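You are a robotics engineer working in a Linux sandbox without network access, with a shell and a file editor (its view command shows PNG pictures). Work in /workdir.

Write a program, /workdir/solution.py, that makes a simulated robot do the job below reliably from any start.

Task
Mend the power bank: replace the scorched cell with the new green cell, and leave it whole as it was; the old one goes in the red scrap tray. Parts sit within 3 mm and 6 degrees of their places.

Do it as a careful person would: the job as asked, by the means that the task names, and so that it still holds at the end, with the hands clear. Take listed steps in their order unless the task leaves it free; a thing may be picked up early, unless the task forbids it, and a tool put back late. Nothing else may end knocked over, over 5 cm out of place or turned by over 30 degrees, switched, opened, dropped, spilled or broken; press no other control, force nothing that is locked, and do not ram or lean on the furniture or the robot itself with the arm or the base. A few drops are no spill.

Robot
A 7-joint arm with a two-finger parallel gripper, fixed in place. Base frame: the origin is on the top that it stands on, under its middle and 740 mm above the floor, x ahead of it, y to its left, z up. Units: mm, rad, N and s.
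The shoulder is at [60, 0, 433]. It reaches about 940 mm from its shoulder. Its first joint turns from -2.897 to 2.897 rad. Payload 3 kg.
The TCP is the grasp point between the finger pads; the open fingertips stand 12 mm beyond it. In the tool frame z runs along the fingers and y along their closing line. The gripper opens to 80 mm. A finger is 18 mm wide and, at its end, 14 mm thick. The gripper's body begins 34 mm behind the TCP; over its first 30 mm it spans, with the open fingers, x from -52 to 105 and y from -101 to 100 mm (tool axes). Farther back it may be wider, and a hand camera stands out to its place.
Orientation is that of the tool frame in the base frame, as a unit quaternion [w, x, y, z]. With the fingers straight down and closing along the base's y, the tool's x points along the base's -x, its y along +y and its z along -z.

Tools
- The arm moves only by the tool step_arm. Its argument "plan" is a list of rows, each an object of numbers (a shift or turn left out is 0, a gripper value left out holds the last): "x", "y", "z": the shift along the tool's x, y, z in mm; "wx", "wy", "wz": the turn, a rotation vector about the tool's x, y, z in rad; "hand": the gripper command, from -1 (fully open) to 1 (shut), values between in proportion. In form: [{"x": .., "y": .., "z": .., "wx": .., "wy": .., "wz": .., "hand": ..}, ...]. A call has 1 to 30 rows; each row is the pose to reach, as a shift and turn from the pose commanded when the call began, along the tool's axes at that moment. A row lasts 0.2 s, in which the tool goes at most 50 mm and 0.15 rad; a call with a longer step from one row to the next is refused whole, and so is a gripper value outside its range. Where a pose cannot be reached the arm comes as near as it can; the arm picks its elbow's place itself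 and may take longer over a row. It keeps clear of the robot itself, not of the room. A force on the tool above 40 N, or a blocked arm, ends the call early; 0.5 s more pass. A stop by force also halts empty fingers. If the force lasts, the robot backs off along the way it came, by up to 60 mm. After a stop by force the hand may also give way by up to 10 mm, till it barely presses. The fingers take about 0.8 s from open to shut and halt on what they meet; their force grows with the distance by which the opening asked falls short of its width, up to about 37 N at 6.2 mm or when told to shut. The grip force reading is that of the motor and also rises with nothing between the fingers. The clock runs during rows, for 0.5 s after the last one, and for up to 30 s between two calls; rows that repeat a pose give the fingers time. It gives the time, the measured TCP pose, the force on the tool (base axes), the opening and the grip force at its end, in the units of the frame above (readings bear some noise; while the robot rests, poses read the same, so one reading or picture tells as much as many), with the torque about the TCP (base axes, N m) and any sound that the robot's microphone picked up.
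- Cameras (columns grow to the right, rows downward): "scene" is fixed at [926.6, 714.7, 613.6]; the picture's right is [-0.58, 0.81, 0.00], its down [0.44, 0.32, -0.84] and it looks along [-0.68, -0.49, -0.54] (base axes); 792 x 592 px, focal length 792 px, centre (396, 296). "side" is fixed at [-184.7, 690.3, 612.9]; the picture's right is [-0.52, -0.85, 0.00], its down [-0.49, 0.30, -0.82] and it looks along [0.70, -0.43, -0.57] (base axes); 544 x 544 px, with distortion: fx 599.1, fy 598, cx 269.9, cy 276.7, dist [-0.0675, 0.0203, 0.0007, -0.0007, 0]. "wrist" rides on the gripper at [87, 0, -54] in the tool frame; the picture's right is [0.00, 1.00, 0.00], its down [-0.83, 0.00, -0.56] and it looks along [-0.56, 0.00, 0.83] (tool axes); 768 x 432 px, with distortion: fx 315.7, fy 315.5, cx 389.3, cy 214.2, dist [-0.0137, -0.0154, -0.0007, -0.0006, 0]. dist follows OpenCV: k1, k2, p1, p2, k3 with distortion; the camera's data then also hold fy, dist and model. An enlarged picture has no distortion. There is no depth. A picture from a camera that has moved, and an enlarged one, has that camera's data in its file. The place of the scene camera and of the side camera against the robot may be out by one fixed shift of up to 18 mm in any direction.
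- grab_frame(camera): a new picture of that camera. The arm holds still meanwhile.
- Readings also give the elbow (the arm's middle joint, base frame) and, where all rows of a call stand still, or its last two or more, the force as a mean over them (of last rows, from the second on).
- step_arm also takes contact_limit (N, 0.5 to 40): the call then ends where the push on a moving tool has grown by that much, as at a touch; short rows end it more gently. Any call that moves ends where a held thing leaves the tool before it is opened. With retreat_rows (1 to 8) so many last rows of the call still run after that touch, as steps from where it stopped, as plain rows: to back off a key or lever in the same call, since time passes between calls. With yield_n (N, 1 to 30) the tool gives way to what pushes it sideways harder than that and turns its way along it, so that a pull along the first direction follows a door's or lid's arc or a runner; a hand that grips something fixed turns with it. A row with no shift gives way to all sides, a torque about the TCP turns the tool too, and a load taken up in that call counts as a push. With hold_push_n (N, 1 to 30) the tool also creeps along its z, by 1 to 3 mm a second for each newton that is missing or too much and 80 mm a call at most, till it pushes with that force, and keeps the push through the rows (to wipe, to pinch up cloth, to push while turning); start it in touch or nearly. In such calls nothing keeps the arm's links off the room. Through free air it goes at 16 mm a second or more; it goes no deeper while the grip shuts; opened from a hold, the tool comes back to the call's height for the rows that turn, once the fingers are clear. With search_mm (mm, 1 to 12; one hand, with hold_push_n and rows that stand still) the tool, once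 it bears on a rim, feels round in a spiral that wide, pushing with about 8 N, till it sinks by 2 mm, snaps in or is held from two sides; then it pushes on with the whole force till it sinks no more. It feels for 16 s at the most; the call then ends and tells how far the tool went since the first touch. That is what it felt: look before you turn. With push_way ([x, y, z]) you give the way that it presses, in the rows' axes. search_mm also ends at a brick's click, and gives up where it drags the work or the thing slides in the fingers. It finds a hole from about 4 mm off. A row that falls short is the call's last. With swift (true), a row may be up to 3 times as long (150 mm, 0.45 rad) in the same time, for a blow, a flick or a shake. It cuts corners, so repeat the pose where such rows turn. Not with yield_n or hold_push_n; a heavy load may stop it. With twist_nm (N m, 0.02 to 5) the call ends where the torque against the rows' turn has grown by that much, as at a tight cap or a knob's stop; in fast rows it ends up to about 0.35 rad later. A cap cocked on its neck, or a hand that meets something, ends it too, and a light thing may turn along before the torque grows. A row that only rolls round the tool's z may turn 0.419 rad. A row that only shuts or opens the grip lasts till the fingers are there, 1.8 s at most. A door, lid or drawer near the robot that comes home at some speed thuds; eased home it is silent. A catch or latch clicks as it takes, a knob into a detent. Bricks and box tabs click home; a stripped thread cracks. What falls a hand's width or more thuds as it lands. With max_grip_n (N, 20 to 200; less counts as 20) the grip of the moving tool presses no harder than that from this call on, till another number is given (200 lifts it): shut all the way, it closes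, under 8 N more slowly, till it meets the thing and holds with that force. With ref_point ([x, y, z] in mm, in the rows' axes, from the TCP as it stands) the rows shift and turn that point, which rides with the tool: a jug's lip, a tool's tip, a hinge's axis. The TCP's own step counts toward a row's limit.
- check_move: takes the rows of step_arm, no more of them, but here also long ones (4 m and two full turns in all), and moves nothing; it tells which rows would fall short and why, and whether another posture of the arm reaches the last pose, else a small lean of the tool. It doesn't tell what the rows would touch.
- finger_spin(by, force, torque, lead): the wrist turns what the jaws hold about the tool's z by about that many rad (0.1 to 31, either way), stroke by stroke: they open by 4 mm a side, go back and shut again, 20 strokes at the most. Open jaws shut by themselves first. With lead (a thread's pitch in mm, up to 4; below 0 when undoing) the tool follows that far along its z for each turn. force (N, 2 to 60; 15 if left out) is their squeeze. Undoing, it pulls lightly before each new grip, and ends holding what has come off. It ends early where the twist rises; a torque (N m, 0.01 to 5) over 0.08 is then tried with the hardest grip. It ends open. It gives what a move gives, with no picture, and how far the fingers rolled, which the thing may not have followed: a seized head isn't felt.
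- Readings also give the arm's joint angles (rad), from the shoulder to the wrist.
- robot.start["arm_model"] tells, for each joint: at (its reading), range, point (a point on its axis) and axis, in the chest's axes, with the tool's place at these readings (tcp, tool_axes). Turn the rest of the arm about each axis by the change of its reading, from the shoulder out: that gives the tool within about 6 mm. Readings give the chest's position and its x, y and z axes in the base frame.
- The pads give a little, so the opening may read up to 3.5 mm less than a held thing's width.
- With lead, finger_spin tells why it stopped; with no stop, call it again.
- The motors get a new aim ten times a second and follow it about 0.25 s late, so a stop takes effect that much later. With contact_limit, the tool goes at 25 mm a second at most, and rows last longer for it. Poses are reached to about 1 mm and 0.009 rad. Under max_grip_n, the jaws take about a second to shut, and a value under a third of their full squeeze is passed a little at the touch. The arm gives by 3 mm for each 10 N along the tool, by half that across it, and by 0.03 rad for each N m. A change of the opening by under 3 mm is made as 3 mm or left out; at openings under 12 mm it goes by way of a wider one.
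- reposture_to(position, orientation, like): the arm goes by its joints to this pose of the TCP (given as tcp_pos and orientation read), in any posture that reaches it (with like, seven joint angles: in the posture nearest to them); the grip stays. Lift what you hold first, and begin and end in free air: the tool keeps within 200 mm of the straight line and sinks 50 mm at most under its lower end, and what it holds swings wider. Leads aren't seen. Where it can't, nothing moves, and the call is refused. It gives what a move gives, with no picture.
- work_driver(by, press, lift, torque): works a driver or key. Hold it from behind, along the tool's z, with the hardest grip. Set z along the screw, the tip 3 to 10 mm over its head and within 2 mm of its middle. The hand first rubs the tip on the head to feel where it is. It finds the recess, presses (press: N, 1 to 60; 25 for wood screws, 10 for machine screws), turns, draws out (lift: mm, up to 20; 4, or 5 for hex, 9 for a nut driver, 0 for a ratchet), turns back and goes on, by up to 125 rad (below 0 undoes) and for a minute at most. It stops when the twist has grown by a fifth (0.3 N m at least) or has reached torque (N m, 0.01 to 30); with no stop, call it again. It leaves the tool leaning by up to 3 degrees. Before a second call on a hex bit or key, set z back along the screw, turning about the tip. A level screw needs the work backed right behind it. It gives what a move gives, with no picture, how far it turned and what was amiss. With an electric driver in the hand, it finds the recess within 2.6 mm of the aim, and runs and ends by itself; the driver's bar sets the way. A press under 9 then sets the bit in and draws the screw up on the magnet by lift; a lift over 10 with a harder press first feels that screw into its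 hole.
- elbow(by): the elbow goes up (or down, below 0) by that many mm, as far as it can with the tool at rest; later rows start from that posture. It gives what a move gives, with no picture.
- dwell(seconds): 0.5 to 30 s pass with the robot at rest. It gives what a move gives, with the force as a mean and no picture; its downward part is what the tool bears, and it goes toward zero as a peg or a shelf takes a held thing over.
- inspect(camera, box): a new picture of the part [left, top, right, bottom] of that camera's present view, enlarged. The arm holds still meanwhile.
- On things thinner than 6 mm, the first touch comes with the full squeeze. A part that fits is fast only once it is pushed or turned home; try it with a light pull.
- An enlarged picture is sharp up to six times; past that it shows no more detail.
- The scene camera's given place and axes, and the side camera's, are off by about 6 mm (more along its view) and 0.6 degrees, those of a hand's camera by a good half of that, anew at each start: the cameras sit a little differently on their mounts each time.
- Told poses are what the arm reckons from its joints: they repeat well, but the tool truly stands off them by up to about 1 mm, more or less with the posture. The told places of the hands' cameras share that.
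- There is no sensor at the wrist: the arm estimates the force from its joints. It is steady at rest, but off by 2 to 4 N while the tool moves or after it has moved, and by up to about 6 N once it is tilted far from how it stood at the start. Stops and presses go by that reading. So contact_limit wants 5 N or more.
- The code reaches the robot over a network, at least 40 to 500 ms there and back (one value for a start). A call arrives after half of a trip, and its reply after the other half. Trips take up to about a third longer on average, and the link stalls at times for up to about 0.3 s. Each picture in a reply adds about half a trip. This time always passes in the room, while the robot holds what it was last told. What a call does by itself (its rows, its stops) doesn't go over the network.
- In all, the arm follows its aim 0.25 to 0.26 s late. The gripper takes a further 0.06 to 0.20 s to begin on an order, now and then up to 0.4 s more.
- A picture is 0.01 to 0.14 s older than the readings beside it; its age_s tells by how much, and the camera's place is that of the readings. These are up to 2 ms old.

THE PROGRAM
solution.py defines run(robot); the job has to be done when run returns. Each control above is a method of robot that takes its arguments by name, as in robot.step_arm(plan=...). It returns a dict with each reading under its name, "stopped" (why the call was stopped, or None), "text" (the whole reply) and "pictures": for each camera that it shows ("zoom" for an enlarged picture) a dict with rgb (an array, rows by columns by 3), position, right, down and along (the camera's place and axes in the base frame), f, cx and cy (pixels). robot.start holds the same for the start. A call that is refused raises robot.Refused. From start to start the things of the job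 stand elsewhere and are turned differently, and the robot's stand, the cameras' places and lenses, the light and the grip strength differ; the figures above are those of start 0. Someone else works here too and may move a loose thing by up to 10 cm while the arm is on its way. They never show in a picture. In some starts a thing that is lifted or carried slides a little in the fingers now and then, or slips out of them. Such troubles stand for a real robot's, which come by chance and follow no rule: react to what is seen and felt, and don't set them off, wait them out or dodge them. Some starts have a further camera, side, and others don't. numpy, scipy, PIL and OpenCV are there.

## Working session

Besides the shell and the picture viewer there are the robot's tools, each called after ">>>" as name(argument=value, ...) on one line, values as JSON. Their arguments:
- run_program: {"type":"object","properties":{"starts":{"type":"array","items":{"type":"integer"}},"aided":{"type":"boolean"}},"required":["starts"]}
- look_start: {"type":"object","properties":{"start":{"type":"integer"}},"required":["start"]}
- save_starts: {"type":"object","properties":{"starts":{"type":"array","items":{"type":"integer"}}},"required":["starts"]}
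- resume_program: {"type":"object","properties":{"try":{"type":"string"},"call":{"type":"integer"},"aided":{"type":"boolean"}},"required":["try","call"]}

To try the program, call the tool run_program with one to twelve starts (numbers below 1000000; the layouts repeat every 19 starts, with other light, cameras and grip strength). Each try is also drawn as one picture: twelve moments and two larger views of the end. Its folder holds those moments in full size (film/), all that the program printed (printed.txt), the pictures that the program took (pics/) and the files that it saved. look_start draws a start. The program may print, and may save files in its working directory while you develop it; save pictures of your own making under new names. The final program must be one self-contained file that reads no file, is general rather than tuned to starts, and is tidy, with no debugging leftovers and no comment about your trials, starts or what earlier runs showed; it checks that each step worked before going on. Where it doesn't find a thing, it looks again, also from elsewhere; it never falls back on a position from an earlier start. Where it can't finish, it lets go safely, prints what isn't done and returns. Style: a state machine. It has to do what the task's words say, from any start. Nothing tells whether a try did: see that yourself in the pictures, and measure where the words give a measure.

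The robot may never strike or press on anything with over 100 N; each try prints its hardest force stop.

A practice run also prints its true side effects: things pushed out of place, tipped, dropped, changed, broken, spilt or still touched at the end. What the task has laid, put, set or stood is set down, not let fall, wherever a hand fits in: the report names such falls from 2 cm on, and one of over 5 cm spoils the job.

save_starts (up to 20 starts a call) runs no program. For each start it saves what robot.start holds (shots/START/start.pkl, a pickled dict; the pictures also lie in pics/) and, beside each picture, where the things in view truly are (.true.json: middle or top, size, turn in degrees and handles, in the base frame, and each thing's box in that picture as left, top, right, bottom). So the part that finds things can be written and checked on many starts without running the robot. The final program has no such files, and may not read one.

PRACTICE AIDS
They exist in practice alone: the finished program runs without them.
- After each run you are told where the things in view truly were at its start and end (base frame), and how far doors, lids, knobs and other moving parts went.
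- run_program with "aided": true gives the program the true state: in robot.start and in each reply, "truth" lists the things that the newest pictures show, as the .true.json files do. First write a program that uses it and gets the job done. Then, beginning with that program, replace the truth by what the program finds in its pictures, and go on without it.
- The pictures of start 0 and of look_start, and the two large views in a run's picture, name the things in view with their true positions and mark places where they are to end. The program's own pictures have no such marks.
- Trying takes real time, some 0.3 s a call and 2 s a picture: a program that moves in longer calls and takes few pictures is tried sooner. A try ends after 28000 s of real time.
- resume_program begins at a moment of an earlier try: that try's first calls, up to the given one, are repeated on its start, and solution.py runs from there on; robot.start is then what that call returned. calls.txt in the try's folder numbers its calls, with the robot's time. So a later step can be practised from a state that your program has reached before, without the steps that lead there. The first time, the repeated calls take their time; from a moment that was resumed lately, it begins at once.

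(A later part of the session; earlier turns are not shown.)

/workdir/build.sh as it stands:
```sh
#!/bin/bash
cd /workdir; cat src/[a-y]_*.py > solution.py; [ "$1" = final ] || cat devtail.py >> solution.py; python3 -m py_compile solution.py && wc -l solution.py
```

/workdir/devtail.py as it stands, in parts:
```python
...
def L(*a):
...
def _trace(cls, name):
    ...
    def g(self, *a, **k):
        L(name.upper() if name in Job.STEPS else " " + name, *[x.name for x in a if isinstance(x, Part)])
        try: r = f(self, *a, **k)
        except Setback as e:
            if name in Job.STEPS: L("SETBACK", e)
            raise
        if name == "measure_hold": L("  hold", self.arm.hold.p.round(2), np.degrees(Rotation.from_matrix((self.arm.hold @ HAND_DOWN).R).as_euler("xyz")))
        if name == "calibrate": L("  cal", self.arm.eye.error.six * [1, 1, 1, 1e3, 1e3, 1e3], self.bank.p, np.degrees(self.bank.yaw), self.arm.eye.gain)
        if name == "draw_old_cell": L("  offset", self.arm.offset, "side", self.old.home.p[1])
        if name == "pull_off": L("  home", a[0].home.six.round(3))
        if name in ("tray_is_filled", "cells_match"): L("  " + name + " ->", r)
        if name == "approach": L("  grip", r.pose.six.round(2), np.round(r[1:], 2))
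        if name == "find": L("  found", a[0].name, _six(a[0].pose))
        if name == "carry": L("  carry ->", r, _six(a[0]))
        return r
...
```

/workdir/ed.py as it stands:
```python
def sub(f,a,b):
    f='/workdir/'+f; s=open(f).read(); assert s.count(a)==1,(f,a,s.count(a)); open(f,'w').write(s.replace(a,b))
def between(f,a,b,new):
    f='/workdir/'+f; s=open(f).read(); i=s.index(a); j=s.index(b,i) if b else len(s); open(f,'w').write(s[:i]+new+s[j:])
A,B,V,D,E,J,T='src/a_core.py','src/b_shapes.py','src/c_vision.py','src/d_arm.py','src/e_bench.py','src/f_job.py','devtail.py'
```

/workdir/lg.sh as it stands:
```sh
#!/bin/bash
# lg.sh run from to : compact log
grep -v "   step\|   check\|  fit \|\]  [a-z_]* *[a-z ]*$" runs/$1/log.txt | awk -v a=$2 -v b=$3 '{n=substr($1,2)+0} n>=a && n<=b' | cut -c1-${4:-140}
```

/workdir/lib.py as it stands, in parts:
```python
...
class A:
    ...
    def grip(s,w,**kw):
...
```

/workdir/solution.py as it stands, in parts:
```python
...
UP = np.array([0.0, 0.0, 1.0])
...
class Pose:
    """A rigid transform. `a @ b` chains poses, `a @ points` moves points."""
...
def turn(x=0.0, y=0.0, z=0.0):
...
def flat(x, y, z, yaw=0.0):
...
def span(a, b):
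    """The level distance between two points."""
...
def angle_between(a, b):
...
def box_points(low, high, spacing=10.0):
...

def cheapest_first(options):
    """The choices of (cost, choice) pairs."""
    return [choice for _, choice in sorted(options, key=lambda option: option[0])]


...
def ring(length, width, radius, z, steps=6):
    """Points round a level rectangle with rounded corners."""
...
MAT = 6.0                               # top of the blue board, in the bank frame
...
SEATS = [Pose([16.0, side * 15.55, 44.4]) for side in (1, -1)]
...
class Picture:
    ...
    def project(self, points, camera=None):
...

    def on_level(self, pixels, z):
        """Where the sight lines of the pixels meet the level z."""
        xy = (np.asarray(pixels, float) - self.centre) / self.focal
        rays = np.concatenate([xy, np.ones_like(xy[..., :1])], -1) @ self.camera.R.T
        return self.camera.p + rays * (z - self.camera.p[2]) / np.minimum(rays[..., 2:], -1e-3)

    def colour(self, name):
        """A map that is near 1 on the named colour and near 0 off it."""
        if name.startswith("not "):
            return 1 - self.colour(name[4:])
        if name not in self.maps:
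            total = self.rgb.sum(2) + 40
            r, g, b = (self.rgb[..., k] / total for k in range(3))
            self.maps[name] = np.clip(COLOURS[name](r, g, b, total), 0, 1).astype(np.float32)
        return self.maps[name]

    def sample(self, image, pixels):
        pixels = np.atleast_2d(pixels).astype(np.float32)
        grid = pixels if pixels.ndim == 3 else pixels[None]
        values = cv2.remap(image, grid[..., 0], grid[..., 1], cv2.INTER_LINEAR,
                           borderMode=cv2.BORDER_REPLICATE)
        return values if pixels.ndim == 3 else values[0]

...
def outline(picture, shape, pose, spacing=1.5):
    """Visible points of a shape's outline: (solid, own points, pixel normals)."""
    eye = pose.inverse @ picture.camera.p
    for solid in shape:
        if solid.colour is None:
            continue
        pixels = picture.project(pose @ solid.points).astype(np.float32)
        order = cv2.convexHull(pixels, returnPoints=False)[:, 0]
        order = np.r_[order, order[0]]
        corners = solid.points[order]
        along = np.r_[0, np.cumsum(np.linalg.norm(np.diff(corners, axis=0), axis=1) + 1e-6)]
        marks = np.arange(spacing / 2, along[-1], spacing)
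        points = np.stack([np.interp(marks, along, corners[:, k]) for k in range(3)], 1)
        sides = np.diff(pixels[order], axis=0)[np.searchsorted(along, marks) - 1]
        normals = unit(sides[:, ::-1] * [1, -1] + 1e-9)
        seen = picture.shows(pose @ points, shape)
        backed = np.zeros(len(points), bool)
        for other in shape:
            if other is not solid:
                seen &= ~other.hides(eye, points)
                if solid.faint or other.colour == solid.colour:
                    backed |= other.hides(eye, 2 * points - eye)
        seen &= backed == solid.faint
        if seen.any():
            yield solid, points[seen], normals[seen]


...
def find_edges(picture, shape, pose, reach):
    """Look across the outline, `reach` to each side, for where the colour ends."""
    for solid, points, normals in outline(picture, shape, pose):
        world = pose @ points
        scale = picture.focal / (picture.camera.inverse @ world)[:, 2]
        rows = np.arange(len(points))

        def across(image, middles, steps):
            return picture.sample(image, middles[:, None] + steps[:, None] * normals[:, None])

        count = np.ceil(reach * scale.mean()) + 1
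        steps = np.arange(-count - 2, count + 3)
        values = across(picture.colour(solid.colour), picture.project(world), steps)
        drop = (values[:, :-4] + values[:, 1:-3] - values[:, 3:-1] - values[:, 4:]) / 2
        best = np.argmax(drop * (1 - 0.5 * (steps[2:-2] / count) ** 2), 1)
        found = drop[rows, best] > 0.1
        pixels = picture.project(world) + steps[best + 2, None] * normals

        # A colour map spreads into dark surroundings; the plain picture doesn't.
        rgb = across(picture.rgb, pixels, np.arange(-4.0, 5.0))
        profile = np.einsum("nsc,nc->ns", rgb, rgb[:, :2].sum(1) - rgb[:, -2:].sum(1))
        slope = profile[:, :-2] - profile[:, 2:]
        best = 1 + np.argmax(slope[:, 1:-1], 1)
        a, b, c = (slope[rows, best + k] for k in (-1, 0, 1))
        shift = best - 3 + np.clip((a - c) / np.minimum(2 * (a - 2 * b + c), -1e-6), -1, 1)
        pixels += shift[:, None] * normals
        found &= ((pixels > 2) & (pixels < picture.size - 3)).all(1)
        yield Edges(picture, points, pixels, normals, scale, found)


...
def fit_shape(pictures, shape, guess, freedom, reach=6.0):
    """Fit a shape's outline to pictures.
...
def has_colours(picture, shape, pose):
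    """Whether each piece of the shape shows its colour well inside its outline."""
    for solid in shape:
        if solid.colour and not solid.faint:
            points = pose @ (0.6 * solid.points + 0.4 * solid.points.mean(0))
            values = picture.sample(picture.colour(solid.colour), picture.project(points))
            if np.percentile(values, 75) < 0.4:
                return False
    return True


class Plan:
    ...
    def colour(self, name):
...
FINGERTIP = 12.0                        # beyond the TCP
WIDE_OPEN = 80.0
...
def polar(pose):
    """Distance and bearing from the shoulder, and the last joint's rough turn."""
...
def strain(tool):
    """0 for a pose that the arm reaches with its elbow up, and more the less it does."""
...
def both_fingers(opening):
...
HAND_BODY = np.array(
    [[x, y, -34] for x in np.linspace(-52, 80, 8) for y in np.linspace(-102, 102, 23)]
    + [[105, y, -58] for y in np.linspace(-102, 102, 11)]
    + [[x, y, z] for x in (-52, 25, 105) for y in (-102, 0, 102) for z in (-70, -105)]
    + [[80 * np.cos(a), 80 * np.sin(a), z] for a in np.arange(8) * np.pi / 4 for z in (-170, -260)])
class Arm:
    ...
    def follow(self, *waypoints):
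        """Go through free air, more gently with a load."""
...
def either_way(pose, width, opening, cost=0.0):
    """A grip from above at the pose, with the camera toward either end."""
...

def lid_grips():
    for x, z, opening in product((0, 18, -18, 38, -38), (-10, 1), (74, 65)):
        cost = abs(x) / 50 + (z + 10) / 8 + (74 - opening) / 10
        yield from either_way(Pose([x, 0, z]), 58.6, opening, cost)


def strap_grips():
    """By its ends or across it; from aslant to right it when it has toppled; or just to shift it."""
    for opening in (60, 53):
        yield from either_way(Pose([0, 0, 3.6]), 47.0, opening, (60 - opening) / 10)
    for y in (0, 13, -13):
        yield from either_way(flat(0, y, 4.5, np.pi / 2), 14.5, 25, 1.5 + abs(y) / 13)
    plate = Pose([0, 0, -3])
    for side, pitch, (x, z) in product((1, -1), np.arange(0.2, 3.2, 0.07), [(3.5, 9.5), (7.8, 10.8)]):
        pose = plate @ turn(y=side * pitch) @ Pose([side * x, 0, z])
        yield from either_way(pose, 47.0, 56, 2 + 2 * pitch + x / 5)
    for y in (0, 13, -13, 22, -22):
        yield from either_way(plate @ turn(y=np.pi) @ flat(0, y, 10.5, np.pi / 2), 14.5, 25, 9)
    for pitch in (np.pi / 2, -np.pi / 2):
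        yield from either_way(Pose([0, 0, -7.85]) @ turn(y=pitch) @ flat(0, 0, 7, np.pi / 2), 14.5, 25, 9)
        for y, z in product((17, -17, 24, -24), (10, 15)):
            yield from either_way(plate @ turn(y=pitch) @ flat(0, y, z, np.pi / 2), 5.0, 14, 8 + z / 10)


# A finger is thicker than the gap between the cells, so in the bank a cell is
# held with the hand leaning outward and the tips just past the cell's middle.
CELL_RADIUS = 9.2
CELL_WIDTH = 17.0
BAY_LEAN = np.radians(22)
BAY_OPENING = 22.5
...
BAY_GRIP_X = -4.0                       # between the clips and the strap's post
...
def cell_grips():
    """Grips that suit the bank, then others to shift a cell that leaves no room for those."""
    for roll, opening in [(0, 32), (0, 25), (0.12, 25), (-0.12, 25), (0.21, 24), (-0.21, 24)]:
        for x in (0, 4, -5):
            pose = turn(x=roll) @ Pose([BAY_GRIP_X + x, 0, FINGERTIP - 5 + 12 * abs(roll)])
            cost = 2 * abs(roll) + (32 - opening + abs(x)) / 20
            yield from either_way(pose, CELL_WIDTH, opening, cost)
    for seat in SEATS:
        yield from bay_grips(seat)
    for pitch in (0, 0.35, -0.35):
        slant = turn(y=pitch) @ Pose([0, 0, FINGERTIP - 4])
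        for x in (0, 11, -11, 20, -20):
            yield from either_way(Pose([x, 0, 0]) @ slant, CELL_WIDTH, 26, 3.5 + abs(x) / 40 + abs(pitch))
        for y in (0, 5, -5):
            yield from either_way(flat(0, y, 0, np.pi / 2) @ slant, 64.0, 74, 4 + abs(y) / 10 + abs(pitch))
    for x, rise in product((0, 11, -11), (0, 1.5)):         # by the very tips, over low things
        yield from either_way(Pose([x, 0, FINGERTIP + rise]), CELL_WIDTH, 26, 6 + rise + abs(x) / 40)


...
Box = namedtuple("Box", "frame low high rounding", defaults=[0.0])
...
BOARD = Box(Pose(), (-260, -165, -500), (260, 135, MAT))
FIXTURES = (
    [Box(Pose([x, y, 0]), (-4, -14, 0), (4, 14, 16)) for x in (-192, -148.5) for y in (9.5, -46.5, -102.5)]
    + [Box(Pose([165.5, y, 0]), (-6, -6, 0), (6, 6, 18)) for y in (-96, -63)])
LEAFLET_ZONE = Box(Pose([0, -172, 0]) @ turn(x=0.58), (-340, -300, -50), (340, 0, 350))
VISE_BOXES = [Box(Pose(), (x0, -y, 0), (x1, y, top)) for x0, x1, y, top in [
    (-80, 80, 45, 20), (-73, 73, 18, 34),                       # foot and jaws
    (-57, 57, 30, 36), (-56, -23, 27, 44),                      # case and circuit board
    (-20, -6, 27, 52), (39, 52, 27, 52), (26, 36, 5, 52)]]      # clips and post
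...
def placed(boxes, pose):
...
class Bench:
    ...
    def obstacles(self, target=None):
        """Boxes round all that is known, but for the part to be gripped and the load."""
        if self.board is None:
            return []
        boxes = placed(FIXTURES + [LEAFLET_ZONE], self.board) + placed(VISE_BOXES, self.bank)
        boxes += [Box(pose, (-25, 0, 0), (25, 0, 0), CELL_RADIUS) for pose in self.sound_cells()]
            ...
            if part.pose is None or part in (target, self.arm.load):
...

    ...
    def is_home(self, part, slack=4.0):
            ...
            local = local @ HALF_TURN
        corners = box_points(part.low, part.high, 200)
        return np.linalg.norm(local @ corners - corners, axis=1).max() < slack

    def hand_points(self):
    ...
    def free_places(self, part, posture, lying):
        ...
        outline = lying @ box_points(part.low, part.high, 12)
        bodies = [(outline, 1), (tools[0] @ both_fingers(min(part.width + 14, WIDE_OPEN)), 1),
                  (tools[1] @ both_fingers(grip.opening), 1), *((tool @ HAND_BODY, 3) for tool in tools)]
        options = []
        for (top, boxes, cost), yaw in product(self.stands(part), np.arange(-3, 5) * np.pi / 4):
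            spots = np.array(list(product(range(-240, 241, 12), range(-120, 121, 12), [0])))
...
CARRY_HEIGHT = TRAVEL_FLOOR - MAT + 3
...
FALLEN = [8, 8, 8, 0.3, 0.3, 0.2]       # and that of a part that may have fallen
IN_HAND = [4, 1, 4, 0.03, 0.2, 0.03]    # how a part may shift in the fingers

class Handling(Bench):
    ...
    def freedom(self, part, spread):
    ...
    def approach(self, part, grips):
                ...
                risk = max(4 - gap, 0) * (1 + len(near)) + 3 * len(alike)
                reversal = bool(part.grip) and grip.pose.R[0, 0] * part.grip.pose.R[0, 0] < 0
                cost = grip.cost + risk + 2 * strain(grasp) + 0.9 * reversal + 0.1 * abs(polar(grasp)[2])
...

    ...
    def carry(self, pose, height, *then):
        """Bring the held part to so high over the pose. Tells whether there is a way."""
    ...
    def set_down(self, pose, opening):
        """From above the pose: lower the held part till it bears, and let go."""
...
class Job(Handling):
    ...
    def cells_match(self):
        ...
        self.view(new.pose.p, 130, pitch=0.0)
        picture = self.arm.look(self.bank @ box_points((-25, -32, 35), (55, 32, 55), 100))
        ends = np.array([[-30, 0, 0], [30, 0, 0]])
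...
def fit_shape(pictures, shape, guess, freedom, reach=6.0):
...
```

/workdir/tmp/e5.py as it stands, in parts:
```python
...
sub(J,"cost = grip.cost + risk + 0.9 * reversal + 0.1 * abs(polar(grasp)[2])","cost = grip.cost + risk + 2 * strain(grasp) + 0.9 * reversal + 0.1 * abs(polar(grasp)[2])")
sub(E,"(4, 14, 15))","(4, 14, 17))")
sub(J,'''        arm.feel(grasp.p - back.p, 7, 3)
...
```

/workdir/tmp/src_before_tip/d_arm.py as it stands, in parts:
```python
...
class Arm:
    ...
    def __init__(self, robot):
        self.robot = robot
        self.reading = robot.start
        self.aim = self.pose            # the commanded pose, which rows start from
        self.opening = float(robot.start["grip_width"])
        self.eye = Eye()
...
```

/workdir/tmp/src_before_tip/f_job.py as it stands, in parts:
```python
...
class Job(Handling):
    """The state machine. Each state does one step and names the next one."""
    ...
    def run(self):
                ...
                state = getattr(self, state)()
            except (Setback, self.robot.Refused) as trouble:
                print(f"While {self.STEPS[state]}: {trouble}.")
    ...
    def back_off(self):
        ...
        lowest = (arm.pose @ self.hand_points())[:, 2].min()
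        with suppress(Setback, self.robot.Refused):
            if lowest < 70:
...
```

```bash
cd /workdir && python3 - <<'EOF'
exec(open('ed.py').read())
sub(E, '''    for x, rise in product((0, 11, -11), (0, 1.5)):         # by the very tips, over low things
        yield from either_way(Pose([x, 0, FINGERTIP + rise]), CELL_WIDTH, 26, 6 + rise + abs(x) / 40)
''', '''    for x in (BAY_GRIP_X, 7, -15):      # by the very tips, which stay above the board's cradles
        yield from either_way(Pose([x, 0, FINGERTIP + 0.5]), CELL_WIDTH, 26, 9 + abs(x) / 40)
''')
sub(E, "(4, 14, 16))", "(4, 14, 15))")
EOF
awk 'length > 100 {print FILENAME":"FNR": "length": "$0}' src/*.py
./build.sh final && python3 - <<'EOF'
import ast,re
src=open('/workdir/solution.py').read(); t=ast.parse(src)
names=[]
for n in ast.walk(t):
    if isinstance(n,(ast.FunctionDef,ast.ClassDef)): names.append(n.name)
    elif isinstance(n,(ast.Import,ast.ImportFrom)): names+= [a.asname or a.name for a in n.names]
for n in t.body:
    if isinstance(n,ast.Assign):
        for x in ast.walk(n.targets[0]):
            if isinstance(x,ast.Name): names.append(x.id)
for n in ast.walk(t):
    if isinstance(n,ast.Attribute) and isinstance(n.ctx,ast.Store): names.append(n.attr)
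print("once:",[n for n in set(names) if len(re.findall(r'\b'+n+r'\b',src))<2])
for f in ast.walk(t):
    if isinstance(f,ast.FunctionDef):
        st={x.id for x in ast.walk(f) if isinstance(x,ast.Name) and isinstance(x.ctx,ast.Store)}|{a.arg for a in f.args.args}
        ld={x.id for x in ast.walk(f) if isinstance(x,ast.Name) and isinstance(x.ctx,ast.Load)}
        if st-ld-{'_','self'}: print(f.name, st-ld-{'_'})
EOF
```

```text
src/b_shapes.py:50: 105:     return ring(2 * radius, 2 * radius, radius, bottom, 9) + ring(2 * radius, 2 * radius, radius, top, 9)
src/e_bench.py:21: 101:     """By its ends or across it; from aslant to right it when it has toppled; or just to shift it."""
src/e_bench.py:27: 102:     for side, pitch, (x, z) in product((1, -1), np.arange(0.2, 3.2, 0.07), [(3.5, 9.5), (7.8, 10.8)]):
src/e_bench.py:33: 106:         yield from either_way(Pose([0, 0, -7.85]) @ turn(y=pitch) @ flat(0, 0, 7, np.pi / 2), 14.5, 25, 9)
src/e_bench.py:35: 104:             yield from either_way(plate @ turn(y=pitch) @ flat(0, y, z, np.pi / 2), 5.0, 14, 8 + z / 10)
src/e_bench.py:69: 106:             yield from either_way(Pose([x, 0, 0]) @ slant, CELL_WIDTH, 26, 3.5 + abs(x) / 40 + abs(pitch))
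src/e_bench.py:71: 107:             yield from either_way(flat(0, y, 0, np.pi / 2) @ slant, 64.0, 74, 4 + abs(y) / 10 + abs(pitch))
src/e_bench.py:83: 107:     [Box(Pose([x, y, 0]), (-4, -14, 0), (4, 14, 15)) for x in (-192, -148.5) for y in (9.5, -46.5, -102.5)]
src/e_bench.py:220: 106:         for swing, nod, farther in product(np.arange(-5, 7) * np.pi / 6, (0, -0.25, 0.25, -0.5), (0, 50)):
src/e_bench.py:277: 105:                   (tools[1] @ both_fingers(grip.opening), 1), *((tool @ HAND_BODY, 3) for tool in tools)]
src/f_job.py:23: 102:         return pose @ box_points(part.low - [margin, margin, 0], part.high + [margin, margin, 0], 200)
src/f_job.py:108: 106:             fit = fit_shape(views, part.shape, part.pose, self.freedom(part, [3, 3, 3, 0.1, 0.1, 0.1]), 4)
src/f_job.py:162: 105:                 other = fit_shape([picture], part.shape, arm.pose @ turn(y=pitch) @ arm.hold, spread, 10)
src/f_job.py:193: 105:                 cost = grip.cost + risk + 2 * strain(grasp) + 0.9 * reversal + 0.1 * abs(polar(grasp)[2])
src/f_job.py:274: 105:                 if len(tried) < 25 and all(span(pose.p, other.p) > 35 or angle_between(pose, other) > 0.1
src/f_job.py:349: 101:                 arm.follow(arm.pose @ Pose([0, 0, -min(70 - lowest, 25)]) + UP * max(45 - lowest, 0))
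src/f_job.py:405: 102:             pictures.append(self.arm.look(self.bank @ box_points((-85, -50, MAT), (85, 50, 50), 200)))
src/f_job.py:443: 103:         green = [picture.sample(picture.colour("green"), picture.project(bank @ seat @ wrapper)).mean()
src/f_job.py:531: 105:         self.new.grip = max(self.new.grips[:2], key=lambda other: other.pose.R[0, 0] * grip.pose.R[0, 0])
src/f_job.py:588: 102:         """Put a part back and press it till it snaps. Till `free` over its place it meets nothing."""
1643 solution.py
once: ['on_level', '__matmul__', '__add__']
```

```bash
cd /workdir && grep -l Traceback runs/0[23]*/log.txt; python3 - <<'EOF'
exec(open('ed.py').read())
between(V, "    def on_level(self", "    def colour(self, name):", "")
sub(B, "    return ring(2 * radius, 2 * radius, radius, bottom, 9) + ring(2 * radius, 2 * radius, radius, top, 9)\n",
       "    return [point for z in (bottom, top) for point in ring(2 * radius, 2 * radius, radius, z, 9)]\n")
between(E, "def strap_grips():", "# A finger is thicker", '''def strap_grips():
    """By its ends or across it; from aslant, to right it when it has toppled; or to shift it."""
    length, width, thickness = 47.0, 14.5, 5.0
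    plate, middle = Pose([0, 0, -3]), Pose([0, 0, -7.85])
    for opening in (60, 53):
        yield from either_way(Pose([0, 0, 3.6]), length, opening, (60 - opening) / 10)
    for y in (0, 13, -13):
        yield from either_way(across(y, 4.5), width, 25, 1.5 + abs(y) / 13)
    for side, pitch in product((1, -1), np.arange(0.2, 3.2, 0.07)):
        for x, z in [(3.5, 9.5), (7.8, 10.8)]:
            pose = plate @ turn(y=side * pitch) @ Pose([side * x, 0, z])
            yield from either_way(pose, length, 56, 2 + 2 * pitch + x / 5)
    for y in (0, 13, -13, 22, -22):
        yield from either_way(plate @ turn(y=np.pi) @ across(y, 10.5), width, 25, 9)
    for sideways in (turn(y=np.pi / 2), turn(y=-np.pi / 2)):
        yield from either_way(middle @ sideways @ across(0, 7), width, 25, 9)
        for y, z in product((17, -17, 24, -24), (10, 15)):
            yield from either_way(plate @ sideways @ across(y, z), thickness, 14, 8 + z / 10)


''')
sub(E, '''def lid_grips():''', '''def across(y, z):
    """The place of a grip whose fingers close along the part's x."""
    return flat(0, y, z, np.pi / 2)


def lid_grips():''')
sub(E, '''            yield from either_way(Pose([x, 0, 0]) @ slant, CELL_WIDTH, 26, 3.5 + abs(x) / 40 + abs(pitch))
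''', '''            cost = 3.5 + abs(x) / 40 + abs(pitch)
            yield from either_way(Pose([x, 0, 0]) @ slant, CELL_WIDTH, 26, cost)
''')
sub(E, '''            yield from either_way(flat(0, y, 0, np.pi / 2) @ slant, 64.0, 74, 4 + abs(y) / 10 + abs(pitch))
''', '''            cost = 4 + abs(y) / 10 + abs(pitch)
            yield from either_way(across(y, 0) @ slant, CELL_LENGTH, 74, cost)
''')
sub(E, "CELL_WIDTH = 17.0\n", "CELL_WIDTH, CELL_LENGTH = 17.0, 64.0    # as the jaws read them\n")
between(E, "FIXTURES = (", "LEAFLET_ZONE", '''CRADLES = [Box(Pose([x, y, 0]), (-4, -14, 0), (4, 14, 15))
           for x in (-192, -148.5) for y in (9.5, -46.5, -102.5)]
STUDS = [Box(Pose([165.5, y, 0]), (-6, -6, 0), (6, 6, 18)) for y in (-96, -63)]
''')
sub(E, "placed(FIXTURES + [LEAFLET_ZONE], self.board) + placed(VISE_BOXES, self.bank)", "placed(CRADLES + STUDS + [LEAFLET_ZONE], self.board) + placed(VISE_BOXES, self.bank)")
sub(E, '''        for swing, nod, farther in product(np.arange(-5, 7) * np.pi / 6, (0, -0.25, 0.25, -0.5), (0, 50)):
''', '''        swings = np.arange(-5, 7) * np.pi / 6
        for swing, nod, farther in product(swings, (0, -0.25, 0.25, -0.5), (0, 50)):
''')
sub(E, '''        bodies = [(outline, 1), (tools[0] @ both_fingers(min(part.width + 14, WIDE_OPEN)), 1),
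                  (tools[1] @ both_fingers(grip.opening), 1), *((tool @ HAND_BODY, 3) for tool in tools)]
''', '''        bodies = [(outline, 1), (tools[0] @ both_fingers(min(part.width + 14, WIDE_OPEN)), 1),
                  (tools[1] @ both_fingers(grip.opening), 1),
                  (tools[0] @ HAND_BODY, 3), (tools[1] @ HAND_BODY, 3)]
''')
sub(J, '''        return pose @ box_points(part.low - [margin, margin, 0], part.high + [margin, margin, 0], 200)
''', '''        border = [margin, margin, 0]
        return pose @ corners(part.low - border, part.high + border)
''')
sub(A, '''def cheapest_first(options):''', '''def corners(low, high):
    return np.array(list(product(*zip(low, high))), float)


def cheapest_first(options):''')
sub(E, '''        corners = box_points(part.low, part.high, 200)
        return np.linalg.norm(local @ corners - corners, axis=1).max() < slack
''', '''        points = corners(part.low, part.high)
        return np.linalg.norm(local @ points - points, axis=1).max() < slack
''')
sub(V, "        corners = solid.points[order]\n", "        polygon = solid.points[order]\n")
sub(V, "np.diff(corners, axis=0)", "np.diff(polygon, axis=0)")
sub(V, "np.interp(marks, along, corners[:, k])", "np.interp(marks, along, polygon[:, k])")
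sub(V, '''        def across(image, middles, steps):''', '''        def profiles(image, middles, steps):''')
sub(V, "values = across(", "values = profiles(")
sub(V, "rgb = across(", "rgb = profiles(")
sub(J, '''            fit = fit_shape(views, part.shape, part.pose, self.freedom(part, [3, 3, 3, 0.1, 0.1, 0.1]), 4)
''', '''            fit = fit_shape(views, part.shape, part.pose, self.freedom(part, STUDIED), 4)
''')
sub(J, '''IN_HAND = [''', '''STUDIED = [3, 3, 3, 0.1, 0.1, 0.1]      # and that of one seen from close by
IN_HAND = [''')
sub(J, '''                other = fit_shape([picture], part.shape, arm.pose @ turn(y=pitch) @ arm.hold, spread, 10)
''', '''                swung = arm.pose @ turn(y=pitch) @ arm.hold
                other = fit_shape([picture], part.shape, swung, spread, 10)
''')
sub(J, '''                cost = grip.cost + risk + 2 * strain(grasp) + 0.9 * reversal + 0.1 * abs(polar(grasp)[2])
                options.append((cost, (grip, hover, grasp)))
''', '''                effort = 2 * strain(grasp) + 0.9 * reversal + 0.1 * abs(polar(grasp)[2])
                options.append((grip.cost + risk + effort, (grip, hover, grasp)))
''')
sub(J, '''                if len(tried) < 25 and all(span(pose.p, other.p) > 35 or angle_between(pose, other) > 0.1
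                                           for other in tried):
                    if self.carry(pose, CARRY_HEIGHT, regrasp):
                        return self.set_down(pose, min(part.width + 14, WIDE_OPEN))
                    tried.append(pose)
''', '''                if len(tried) == 25 or any(
                        span(pose.p, other.p) <= 35 and angle_between(pose, other) <= 0.1
                        for other in tried):
                    continue
                if self.carry(pose, CARRY_HEIGHT, regrasp):
                    return self.set_down(pose, min(part.width + 14, WIDE_OPEN))
                tried.append(pose)
''')
sub(J, '''                arm.follow(arm.pose @ Pose([0, 0, -min(70 - lowest, 25)]) + UP * max(45 - lowest, 0))
''', '''                drawn_back = arm.pose @ Pose([0, 0, -min(70 - lowest, 25)])
                arm.follow(drawn_back + UP * max(45 - lowest, 0))
''')
sub(J, "self.bank @ box_points((-85, -50, MAT), (85, 50, 50), 200)", "self.bank @ corners((-85, -50, MAT), (85, 50, 50))")
sub(J, "self.bank @ box_points((-25, -32, 35), (55, 32, 55), 100)", "self.bank @ corners((-25, -32, 35), (55, 32, 55))")
sub(J, '''        green = [picture.sample(picture.colour("green"), picture.project(bank @ seat @ wrapper)).mean()
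                 for seat in SEATS]
''', '''        green = [picture.colour_at("green", bank @ seat @ wrapper).mean() for seat in SEATS]
''')
sub(V, '''    def sample(self, image, pixels):''', '''    def colour_at(self, name, points):
        return self.sample(self.colour(name), self.project(points))

    def sample(self, image, pixels):''')
sub(V, '''            values = picture.sample(picture.colour(solid.colour), picture.project(points))
            if np.percentile(values, 75) < 0.4:
''', '''            if np.percentile(picture.colour_at(solid.colour, points), 75) < 0.4:
''')
sub(J, '''        self.new.grip = max(self.new.grips[:2], key=lambda other: other.pose.R[0, 0] * grip.pose.R[0, 0])
''', '''        self.new.grip = next(other for other in self.new.grips if same_way(other, grip))
''')
sub(J, "bool(part.grip) and grip.pose.R[0, 0] * part.grip.pose.R[0, 0] < 0", "bool(part.grip) and grip.pose.R[0, 0] * part.grip.pose.R[0, 0] < 0")
sub(J, "reversal = bool(part.grip) and grip.pose.R[0, 0] * part.grip.pose.R[0, 0] < 0", "reversal = bool(part.grip) and not same_way(grip, part.grip)")
sub(E, '''def across(y, z):''', '''def same_way(a, b):
    """Whether two grips don't turn the camera toward opposite ends of the part."""
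    return a.pose.R[0, 0] * b.pose.R[0, 0] >= 0


def across(y, z):''')
sub(J, '''        """Put a part back and press it till it snaps. Till `free` over its place it meets nothing."""
''', '''        """Put a part back and press it till it snaps.

        It is brought to `height` over its place, and meets nothing down to `free` over it.
        """
''')
EOF
awk 'length > 100 {print FILENAME":"FNR": "length": "$0}' src/*.py; ./build.sh final; grep -n -i "trial\|start \|earlier\|showed\|practice\|debug\|tried" solution.py | grep "#\|\"\"\""; cat mock.py | head -30
```

```text
1667 solution.py
549:    """Poses from start to end, round the shoulder and within the wrist's range."""
588:        self.aim = self.pose            # the commanded pose, which rows start from
exec(open('/workdir/dev.py').read())
import re
class FakeRobot:
    class Refused(Exception): pass
    def __init__(s): s.start=pickle.load(open(sorted(glob.glob('/workdir/shots/*/start.pkl'))[0],'rb'))
    def check_move(s,plan): return {'text':'ok'}
def mock(run):
    j=Job(FakeRobot())
    cal=[l for l in open(f'/workdir/runs/{run}/log.txt') if ' cal ' in l][-1]
    v=[float(x) for x in re.findall(r'-?\d+\.?\d*(?:e-?\d+)?',cal.split('cal')[1])]
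    j.board=j.bank=flat(*v[6:9],np.radians(v[9]))
    j.old.home=j.new.home=SEATS[0]; j.old.pose=j.bank@SEATS[0]
    j.tray.pose=j.board@flat(-185,85,6); j.lid.pose=j.board@flat(168,24,33); j.new.pose=j.board@flat(-200,-70,15.2)
    return j
def eul(p,*a): return Pose(p,Rotation.from_euler('xyz',a,degrees=True).as_matrix())
def six(j,p):
    p=j.board.inverse@p; return np.r_[p.p,np.degrees(Rotation.from_matrix(p.R).as_euler('xyz'))].round(1)
```

```bash
cd /workdir && python3 - <<'EOF'
exec(open('ed.py').read())
sub(J, '''        self.robot = robot

    def run(self):''', '''        self.robot = robot
        self.troubles = (Setback, robot.Refused, ValueError)    # the last from a degenerate fit

    def run(self):''')
sub(J, "except (Setback, self.robot.Refused) as trouble:", "except self.troubles as trouble:")
s=open(J).read().replace("suppress(Setback, self.robot.Refused)", "suppress(*self.troubles)"); open(J,'w').write(s)
sub(T, '''        except Setback as e:
            if name in Job.STEPS: L("SETBACK", e)
            raise
''', '''        except Setback as e:
            if name in Job.STEPS: L("SETBACK", e)
            raise
        except Exception:
            if name in Job.STEPS: L("EXCEPTION", traceback.format_exc())
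            raise
''')
EOF
./build.sh
```

```text
1759 solution.py
```

>>> run_program(starts=[2000,2001,2002,2003,2004,2005,2006,2007,2008,2009,2010,2011])

```text
start 2000: the program ran to its end; ended at 248 s after 228 calls; force stops 0; side effects: none; picture: runs/040_start2000/film.png
truly, at the start (base frame, mm): green cell middle [241.0, 280.0, 15.0], turned 134.0 degrees; power bank lid middle [475.0, 280.0, 49.0], turned -180.0 degrees; red scrap tray top [290.0, 365.0, 10.0], turned -180.0 degrees; scrap tray middle [290.0, 365.0, 19.0], turned -180.0 degrees; clamped power bank middle [475.0, 280.0, 29.0], turned -180.0 degrees; blue job board middle [475.0, 265.0, 9.0], turned -180.0 degrees
truly, at the end (base frame, mm): green cell middle [491.0, 295.0, 45.0], turned -180.0 degrees; power bank lid middle [475.0, 280.0, 49.0], turned 180.0 degrees; scorched cell middle [289.0, 366.0, 19.0], turned 180.0 degrees; red scrap tray top [290.0, 365.0, 10.0], turned 180.0 degrees; clamped power bank middle [475.0, 280.0, 29.0], turned -180.0 degrees; blue job board middle [475.0, 265.0, 9.0], turned 180.0 degrees; scrap tray middle [290.0, 365.0, 19.0], turned 180.0 degrees; power bank leaflet middle [585.0, -38.0, 133.0], turned 172.0 degrees
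The power bank is mended and the scorched cell is in the scrap tray.

start 2001: the program ran to its end; ended at 281 s after 277 calls; force stops 0; side effects: none; picture: runs/040_start2001/film.png
truly, at the start (base frame, mm): green cell middle [278.0, 209.0, 15.0], turned 162.0 degrees; power bank lid middle [475.0, 280.0, 49.0], turned -180.0 degrees; red scrap tray top [290.0, 365.0, 10.0], turned -180.0 degrees; scrap tray middle [290.0, 365.0, 19.0], turned -180.0 degrees; clamped power bank middle [475.0, 280.0, 29.0], turned -180.0 degrees; blue job board middle [475.0, 265.0, 9.0], turned -180.0 degrees
truly, at the end (base frame, mm): green cell middle [491.0, 295.0, 45.0], turned -180.0 degrees; power bank lid middle [475.0, 280.0, 49.0], turned 180.0 degrees; scorched cell middle [290.0, 363.0, 19.0], turned 180.0 degrees; red scrap tray top [290.0, 365.0, 10.0], turned 180.0 degrees; clamped power bank middle [475.0, 280.0, 29.0], turned -180.0 degrees; blue job board middle [475.0, 265.0, 9.0], turned 180.0 degrees; scrap tray middle [290.0, 365.0, 19.0], turned 180.0 degrees; power bank leaflet middle [515.0, -20.0, 133.0], turned -180.0 degrees
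While putting in the new cell: the new cell has to be gripped anew.
While putting the strap back: there is no way to grip the strap.
While putting the lid back: the lid has left the fingers.
The power bank is mended and the scorched cell is in the scrap tray.

start 2002: the program ran to its end; ended at 217 s after 211 calls; force stops 0; side effects: none; picture: runs/040_start2002/film.png
truly, at the start (base frame, mm): green cell middle [253.0, -23.0, 15.0], turned 83.0 degrees; power bank lid middle [463.0, -138.0, 49.0], turned 135.0 degrees; red scrap tray top [392.0, 53.0, 10.0], turned 135.0 degrees; power bank leaflet middle [199.0, -325.0, 133.0], turned 139.0 degrees
truly, at the end (base frame, mm): green cell middle [486.0, -137.0, 45.0], turned 135.0 degrees; power bank lid middle [463.0, -138.0, 49.0], turned 135.0 degrees; scorched cell middle [391.0, 51.0, 19.0], turned 135.0 degrees; red scrap tray top [393.0, 53.0, 10.0], turned 135.0 degrees; clamped power bank middle [463.0, -138.0, 29.0], turned 135.0 degrees; blue job board middle [453.0, -148.0, 9.0], turned 135.0 degrees; scrap tray middle [393.0, 53.0, 19.0], turned 135.0 degrees; power bank leaflet middle [199.0, -325.0, 133.0], turned 139.0 degrees
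The power bank is mended and the scorched cell is in the scrap tray.

start 2003: the program ran to its end; ended at 328 s after 277 calls; force stops 0; side effects: none; picture: runs/040_start2003/film.png
truly, at the start (base frame, mm): green cell middle [248.0, 211.0, 15.0], turned 42.0 degrees; power bank lid middle [475.0, 280.0, 49.0], turned -180.0 degrees; red scrap tray top [290.0, 365.0, 10.0], turned -180.0 degrees; power bank leaflet middle [456.0, -24.0, 133.0], turned -175.0 degrees; clamped power bank middle [475.0, 280.0, 29.0], turned -180.0 degrees; blue job board middle [475.0, 265.0, 9.0], turned -180.0 degrees
truly, at the end (base frame, mm): green cell middle [491.0, 264.0, 45.0], turned 180.0 degrees; green cell middle [492.0, 295.0, 45.0], turned 180.0 degrees; cell strap middle [342.0, 157.0, 13.0], turned 156.0 degrees; power bank lid middle [644.0, 303.0, 20.0], turned -180.0 degrees; scorched cell middle [289.0, 368.0, 19.0], turned 180.0 degrees; red scrap tray top [290.0, 365.0, 10.0], turned -180.0 degrees; power bank leaflet middle [456.0, -24.0, 133.0], turned -175.0 degrees; clamped power bank middle [475.0, 280.0, 29.0], turned 180.0 degrees; blue job board middle [475.0, 265.0, 9.0], turned -180.0 degrees; scrap tray middle [290.0, 365.0, 19.0], turned -180.0 degrees
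While putting the strap back: there is no way to grip the strap.
While putting the strap back: there is no way to grip the strap.
While putting the strap back: there is no way to grip the strap.
While putting the strap back: there is no way to grip the strap.
While putting the strap back: there is no way to grip the strap.
While putting the strap back: there is no way to grip the strap.
While putting the strap back: there is no way to grip the strap.
While putting the strap back: there is no way to grip the strap.
While putting the strap back: there is no way to grip the strap.
While putting the strap back: there is no way to grip the strap.
While putting the strap back: there is no way to grip the strap.
While putting the strap back: there is no way to grip the strap.
While putting the strap back: there is no way to grip the strap.
While putting the strap back: there is no way to grip the strap.
Not done: putting the strap back; putting the lid back; checking the result

start 2004: the program ran to its end; ended at 296 s after 246 calls; force stops 0; side effects: none; picture: runs/040_start2004/film.png
truly, at the start (base frame, mm): green cell middle [373.0, 320.0, 15.0], turned -88.0 degrees; power bank lid middle [475.0, 280.0, 49.0], turned -180.0 degrees; red scrap tray top [240.0, 288.0, 10.0], turned -87.0 degrees; clamped power bank middle [475.0, 280.0, 29.0], turned -180.0 degrees; blue job board middle [475.0, 265.0, 9.0], turned -180.0 degrees; power bank leaflet middle [446.0, -37.0, 133.0], turned -172.0 degrees; scrap tray middle [240.0, 288.0, 19.0], turned -87.0 degrees
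truly, at the end (base frame, mm): green cell middle [491.0, 295.0, 45.0], turned -180.0 degrees; power bank lid middle [475.0, 280.0, 49.0], turned 180.0 degrees; scorched cell middle [244.0, 287.0, 19.0], turned -87.0 degrees; red scrap tray top [240.0, 288.0, 10.0], turned -87.0 degrees; clamped power bank middle [475.0, 280.0, 29.0], turned -180.0 degrees; blue job board middle [475.0, 265.0, 9.0], turned -180.0 degrees; scrap tray middle [240.0, 288.0, 19.0], turned -87.0 degrees; power bank leaflet middle [446.0, -37.0, 133.0], turned -172.0 degrees
While putting in the new cell: the new cell has to be gripped anew.
The power bank is mended and the scorched cell is in the scrap tray.

start 2005: the program ran to its end; ended at 228 s after 216 calls; force stops 0; side effects: none; picture: runs/040_start2005/film.png
truly, at the start (base frame, mm): green cell middle [247.0, 254.0, 15.0], turned 16.0 degrees; power bank lid middle [475.0, 280.0, 49.0], turned -180.0 degrees; red scrap tray top [290.0, 365.0, 10.0], turned -180.0 degrees; clamped power bank middle [475.0, 280.0, 29.0], turned -180.0 degrees; blue job board middle [475.0, 265.0, 9.0], turned -180.0 degrees; scrap tray middle [290.0, 365.0, 19.0], turned -180.0 degrees; power bank leaflet middle [539.0, -22.0, 133.0], turned -175.0 degrees
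truly, at the end (base frame, mm): green cell middle [491.0, 295.0, 45.0], turned -180.0 degrees; power bank lid middle [475.0, 280.0, 49.0], turned -180.0 degrees; scorched cell middle [290.0, 366.0, 19.0], turned 180.0 degrees; red scrap tray top [290.0, 365.0, 10.0], turned -180.0 degrees; clamped power bank middle [475.0, 280.0, 29.0], turned -180.0 degrees; blue job board middle [475.0, 265.0, 9.0], turned -180.0 degrees; scrap tray middle [290.0, 365.0, 19.0], turned -180.0 degrees; power bank leaflet middle [539.0, -22.0, 133.0], turned -175.0 degrees
The power bank is mended and the scorched cell is in the scrap tray.

start 2006: the program ran to its end; ended at 234 s after 216 calls; force stops 0; side effects: none; picture: runs/040_start2006/film.png
truly, at the start (base frame, mm): green cell middle [242.0, 267.0, 15.0], turned -51.0 degrees; power bank lid middle [475.0, 280.0, 49.0], turned -180.0 degrees; red scrap tray top [290.0, 365.0, 10.0], turned -180.0 degrees; scrap tray middle [290.0, 365.0, 19.0], turned -180.0 degrees
truly, at the end (base frame, mm): green cell middle [492.0, 295.0, 45.0], turned -180.0 degrees; power bank lid middle [475.0, 280.0, 49.0], turned 180.0 degrees; scorched cell middle [288.0, 365.0, 19.0], turned -180.0 degrees; red scrap tray top [290.0, 365.0, 10.0], turned 180.0 degrees; clamped power bank middle [475.0, 280.0, 29.0], turned 180.0 degrees; blue job board middle [475.0, 265.0, 9.0], turned 180.0 degrees; scrap tray middle [290.0, 365.0, 19.0], turned 180.0 degrees; power bank leaflet middle [441.0, -34.0, 133.0], turned 178.0 degrees
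The power bank is mended and the scorched cell is in the scrap tray.

start 2007: the program ran to its end; ended at 259 s after 339 calls; force stops 0; side effects: none; picture: runs/040_start2007/film.png
truly, at the start (base frame, mm): green cell middle [187.0, 266.0, 15.0], turned -28.0 degrees; power bank lid middle [425.0, 280.0, 49.0], turned -180.0 degrees; red scrap tray top [240.0, 365.0, 10.0], turned -180.0 degrees; clamped power bank middle [425.0, 280.0, 29.0], turned -180.0 degrees; blue job board middle [425.0, 265.0, 9.0], turned -180.0 degrees; power bank leaflet middle [505.0, -23.0, 133.0], turned 175.0 degrees; scrap tray middle [240.0, 365.0, 19.0], turned -180.0 degrees
truly, at the end (base frame, mm): green cell middle [441.0, 295.0, 45.0], turned -180.0 degrees; power bank lid middle [425.0, 280.0, 49.0], turned -180.0 degrees; scorched cell middle [238.0, 366.0, 19.0], turned -180.0 degrees; red scrap tray top [240.0, 365.0, 10.0], turned -180.0 degrees; clamped power bank middle [425.0, 280.0, 29.0], turned -180.0 degrees; blue job board middle [425.0, 265.0, 9.0], turned 180.0 degrees; scrap tray middle [240.0, 365.0, 19.0], turned -180.0 degrees; power bank leaflet middle [505.0, -23.0, 133.0], turned 175.0 degrees
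While putting in the new cell: the new cell has to be gripped anew.
The power bank is mended and the scorched cell is in the scrap tray.

start 2008: the program ran to its end; ended at 279 s after 232 calls; force stops 0; side effects: none; picture: runs/040_start2008/film.png
truly, at the start (base frame, mm): green cell middle [259.0, 257.0, 15.0], turned -98.0 degrees; power bank lid middle [475.0, 280.0, 49.0], turned -180.0 degrees; red scrap tray top [290.0, 365.0, 10.0], turned -180.0 degrees; scrap tray middle [290.0, 365.0, 19.0], turned -180.0 degrees
truly, at the end (base frame, mm): green cell middle [492.0, 295.0, 45.0], turned -180.0 degrees; power bank lid middle [475.0, 280.0, 49.0], turned 180.0 degrees; scorched cell middle [290.0, 363.0, 19.0], turned 180.0 degrees; red scrap tray top [290.0, 365.0, 10.0], turned -180.0 degrees; clamped power bank middle [475.0, 280.0, 29.0], turned -180.0 degrees; blue job board middle [475.0, 265.0, 9.0], turned 180.0 degrees; scrap tray middle [290.0, 365.0, 19.0], turned -180.0 degrees; power bank leaflet middle [488.0, -27.0, 133.0], turned 174.0 degrees
The power bank is mended and the scorched cell is in the scrap tray.

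start 2009: the program ran to its end; ended at 240 s after 212 calls; force stops 0; side effects: none; picture: runs/040_start2009/film.png
truly, at the start (base frame, mm): green cell middle [244.0, 615.0, 15.0], turned 120.0 degrees; power bank lid middle [230.0, 375.0, 49.0], turned 90.0 degrees; red scrap tray top [315.0, 560.0, 10.0], turned 90.0 degrees; clamped power bank middle [230.0, 375.0, 29.0], turned 90.0 degrees; blue job board middle [215.0, 375.0, 9.0], turned 90.0 degrees
truly, at the end (base frame, mm): green cell middle [245.0, 359.0, 45.0], turned 90.0 degrees; power bank lid middle [230.0, 375.0, 49.0], turned 90.0 degrees; scorched cell middle [312.0, 559.0, 19.0], turned 90.0 degrees; red scrap tray top [315.0, 560.0, 10.0], turned 90.0 degrees; clamped power bank middle [230.0, 375.0, 29.0], turned 90.0 degrees; blue job board middle [215.0, 375.0, 9.0], turned 90.0 degrees; scrap tray middle [315.0, 560.0, 19.0], turned 90.0 degrees; power bank leaflet middle [-64.0, 483.0, 133.0], turned 93.0 degrees
The power bank is mended and the scorched cell is in the scrap tray.

start 2010: the program ran to its end; ended at 309 s after 216 calls; force stops 0; side effects: none; picture: runs/040_start2010/film.png
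truly, at the start (base frame, mm): green cell middle [250.0, 243.0, 17.0], turned -25.0 degrees; power bank lid middle [475.0, 280.0, 49.0], turned -180.0 degrees; red scrap tray top [290.0, 365.0, 10.0], turned -180.0 degrees; scrap tray middle [290.0, 365.0, 19.0], turned -180.0 degrees
truly, at the end (base frame, mm): green cell middle [491.0, 295.0, 45.0], turned -180.0 degrees; power bank lid middle [475.0, 280.0, 49.0], turned -180.0 degrees; scorched cell middle [291.0, 362.0, 19.0], turned 180.0 degrees; red scrap tray top [290.0, 365.0, 10.0], turned 180.0 degrees; clamped power bank middle [475.0, 280.0, 29.0], turned -180.0 degrees; blue job board middle [475.0, 265.0, 9.0], turned 180.0 degrees; scrap tray middle [290.0, 365.0, 19.0], turned 180.0 degrees; power bank leaflet middle [378.0, -24.0, 133.0], turned 174.0 degrees
The power bank is mended and the scorched cell is in the scrap tray.

start 2011: the program ran to its end; ended at 269 s after 234 calls; force stops 0; side effects: none; picture: runs/040_start2011/film.png
truly, at the start (base frame, mm): green cell middle [262.0, -6.0, 15.0], turned -122.0 degrees; power bank lid middle [463.0, -138.0, 49.0], turned 135.0 degrees; red scrap tray top [392.0, 53.0, 10.0], turned 135.0 degrees; scrap tray middle [392.0, 53.0, 19.0], turned 135.0 degrees; clamped power bank middle [463.0, -138.0, 29.0], turned 135.0 degrees
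truly, at the end (base frame, mm): green cell middle [485.0, -138.0, 45.0], turned 135.0 degrees; power bank lid middle [463.0, -138.0, 49.0], turned 135.0 degrees; scorched cell middle [390.0, 50.0, 19.0], turned 135.0 degrees; red scrap tray top [392.0, 53.0, 10.0], turned 135.0 degrees; clamped power bank middle [463.0, -138.0, 29.0], turned 135.0 degrees; blue job board middle [453.0, -148.0, 9.0], turned 135.0 degrees; scrap tray middle [392.0, 53.0, 19.0], turned 135.0 degrees; power bank leaflet middle [232.0, -331.0, 133.0], turned 136.0 degrees
While putting the lid back: the lid has left the fingers.
The power bank is mended and the scorched cell is in the scrap tray.
```

```bash
cd /workdir && ./lg.sh 040_start2003 55 100 150; echo ...; ./lg.sh 040_start2003 140 200 150 | head -24; echo "=== 2001"; ./lg.sh 040_start2001 60 90 150 | grep "carry\|strap"; grep -n -B25 -A25 "SETBACK there is no way" runs/040_start2001/log.txt | grep "found\|SETBACK\|grip\|check" | cut -c1-200
```

```text
[56] READ_BAY
[60] REMOVE_STRAP
[62]   grip [0.   0.   3.6  0.   3.14 0.  ] [47. 60.  0.]
[71]   hold [-0.55 -0.87  3.86] [-0.17  0.16  0.27]
[74]   hold [-0.53 -0.78  4.09] [-0.1   0.16  0.26]
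[75]   home [30.01  0.07 60.59  0.    0.01  0.  ]
[78]   hold [-0.33 -0.86  3.96] [-0.16  0.26  0.28]
[78]   carry -> True [-108.0, -24.0, 21.7, 0.0, 0.0, 0.0]
[85] SCRAP_OLD_CELL
[88]   found scrap tray [-184.94, 85.27, 6.0, 0.0, 0.0, -0.05]
[90]   grip [-4.    3.48  8.62 -0.    3.08 -0.6 ] [17.  22.5  1.5]
...
[144] INSERT_NEW_CELL
[147]   found new cell [16.4, 15.6, 44.4, 0.0, 0.0, -0.02]
[150]   cells_match -> True
[150] FIT_STRAP
[157]   found strap [-186.11, 89.84, 15.27, -1.19, -82.11, -88.88]
[157] SETBACK there is no way to grip the strap
[158] FIT_STRAP
[175]   found strap [-139.94, -120.44, 14.76, 1.84, -73.17, -25.34]
[175] SETBACK there is no way to grip the strap
[176] FIT_STRAP
[183]   found strap [-140.14, -120.38, 15.15, -0.91, -73.78, -22.84]
[185] SETBACK there is no way to grip the strap
[186] FIT_STRAP
[193]   found strap [-140.27, -120.24, 15.03, 0.43, -73.36, -24.12]
[193] SETBACK there is no way to grip the strap
[194] FIT_STRAP
=== 2001
[78]   carry -> True [-108.0, -24.0, 21.7, 0.0, 0.0, 0.0]
257-[169]   found new cell [16.32, 15.2, 44.4, 0.0, 0.0, -0.01]
275-[179]   found strap [-99.19, -100.95, 20.16, 18.23, -1.37, 4.45]
278:[179] SETBACK there is no way to grip the strap
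294-[187]   found strap [-99.49, -100.38, 21.7, 0.0, 0.0, 3.84]
298-[189]   grip [0.   0.   3.6  0.   3.14 0.  ] [47. 60.  0.]
```

```bash
cd /workdir && ls runs/040_start2003/pics/*.png | tail -22 | tr '\n' ' '; sed -n 40,80p dev.py | cut -c1-200
```

```text
runs/040_start2003/pics/250_zoom.png runs/040_start2003/pics/254_zoom.png runs/040_start2003/pics/255_zoom.png runs/040_start2003/pics/258_zoom.png runs/040_start2003/pics/263_zoom.png runs/040_start2003/pics/264_zoom.png runs/040_start2003/pics/267_zoom.png runs/040_start2003/pics/271_zoom.png runs/040_start2003/pics/272_zoom.png runs/040_start2003/pics/275_zoom.png runs/040_start2003/pics/280_zoom.png runs/040_start2003/pics/281_zoom.png runs/040_start2003/pics/284_zoom.png runs/040_start2003/pics/288_zoom.png runs/040_start2003/pics/289_zoom.png runs/040_start2003/pics/293_zoom.png runs/040_start2003/pics/297_zoom.png runs/040_start2003/pics/298_zoom.png runs/040_start2003/pics/301_zoom.png runs/040_start2003/pics/307_zoom.png runs/040_start2003/pics/308_zoom.png runs/040_start2003/pics/312_zoom.png     return par,pose,np.median(np.abs(s.fun))
def runpic(run,n,err=None,gain=None):
    d=(glob.glob(f'/workdir/runs/{run}/')+glob.glob(f'/workdir/runs/{run}*/'))[0]
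    fits,screens=pickle.load(open(d+'fits.pkl','rb'))
    eye=Eye(); eye.error=Pose.of(fits[-1][5]); eye.gain=fits[-1][6]
    f=sorted(glob.glob(d+'pics/*_zoom.png'),key=lambda f:int(f.split('/')[-1].split('_')[0]))[sorted(screens).index(n)-len(screens)]; data=json.load(open(f[:-4]+'.json')); data['rgb']=cv2.imread(f)[:,
    scr=[(Solid(p),Pose.of(q)) for p,q in screens[n]]
    p=Picture(data,eye,scr); p.n=n; p.fits=[f for f in fits if f[0][0]==n]; return p
def showfits(run,ns,cols=3,sc=.66):
    ims=[]
    for n in ns:
        p=runpic(run,n); p.screens=p.screens[:2]
        if p.fits:
            f=max(p.fits,key=lambda f:f[4]); im=draw(p,[Solid(*a) for a in f[1]],Pose.of(f[2]))
        else: im=np.clip(p.raw,0,255).astype(np.uint8)[:,:,::-1].copy()
        cv2.putText(im,str(n),(5,25),0,.9,(0,255,255),2); ims.append(im)
    sheet(ims,cols,sc=sc)
```

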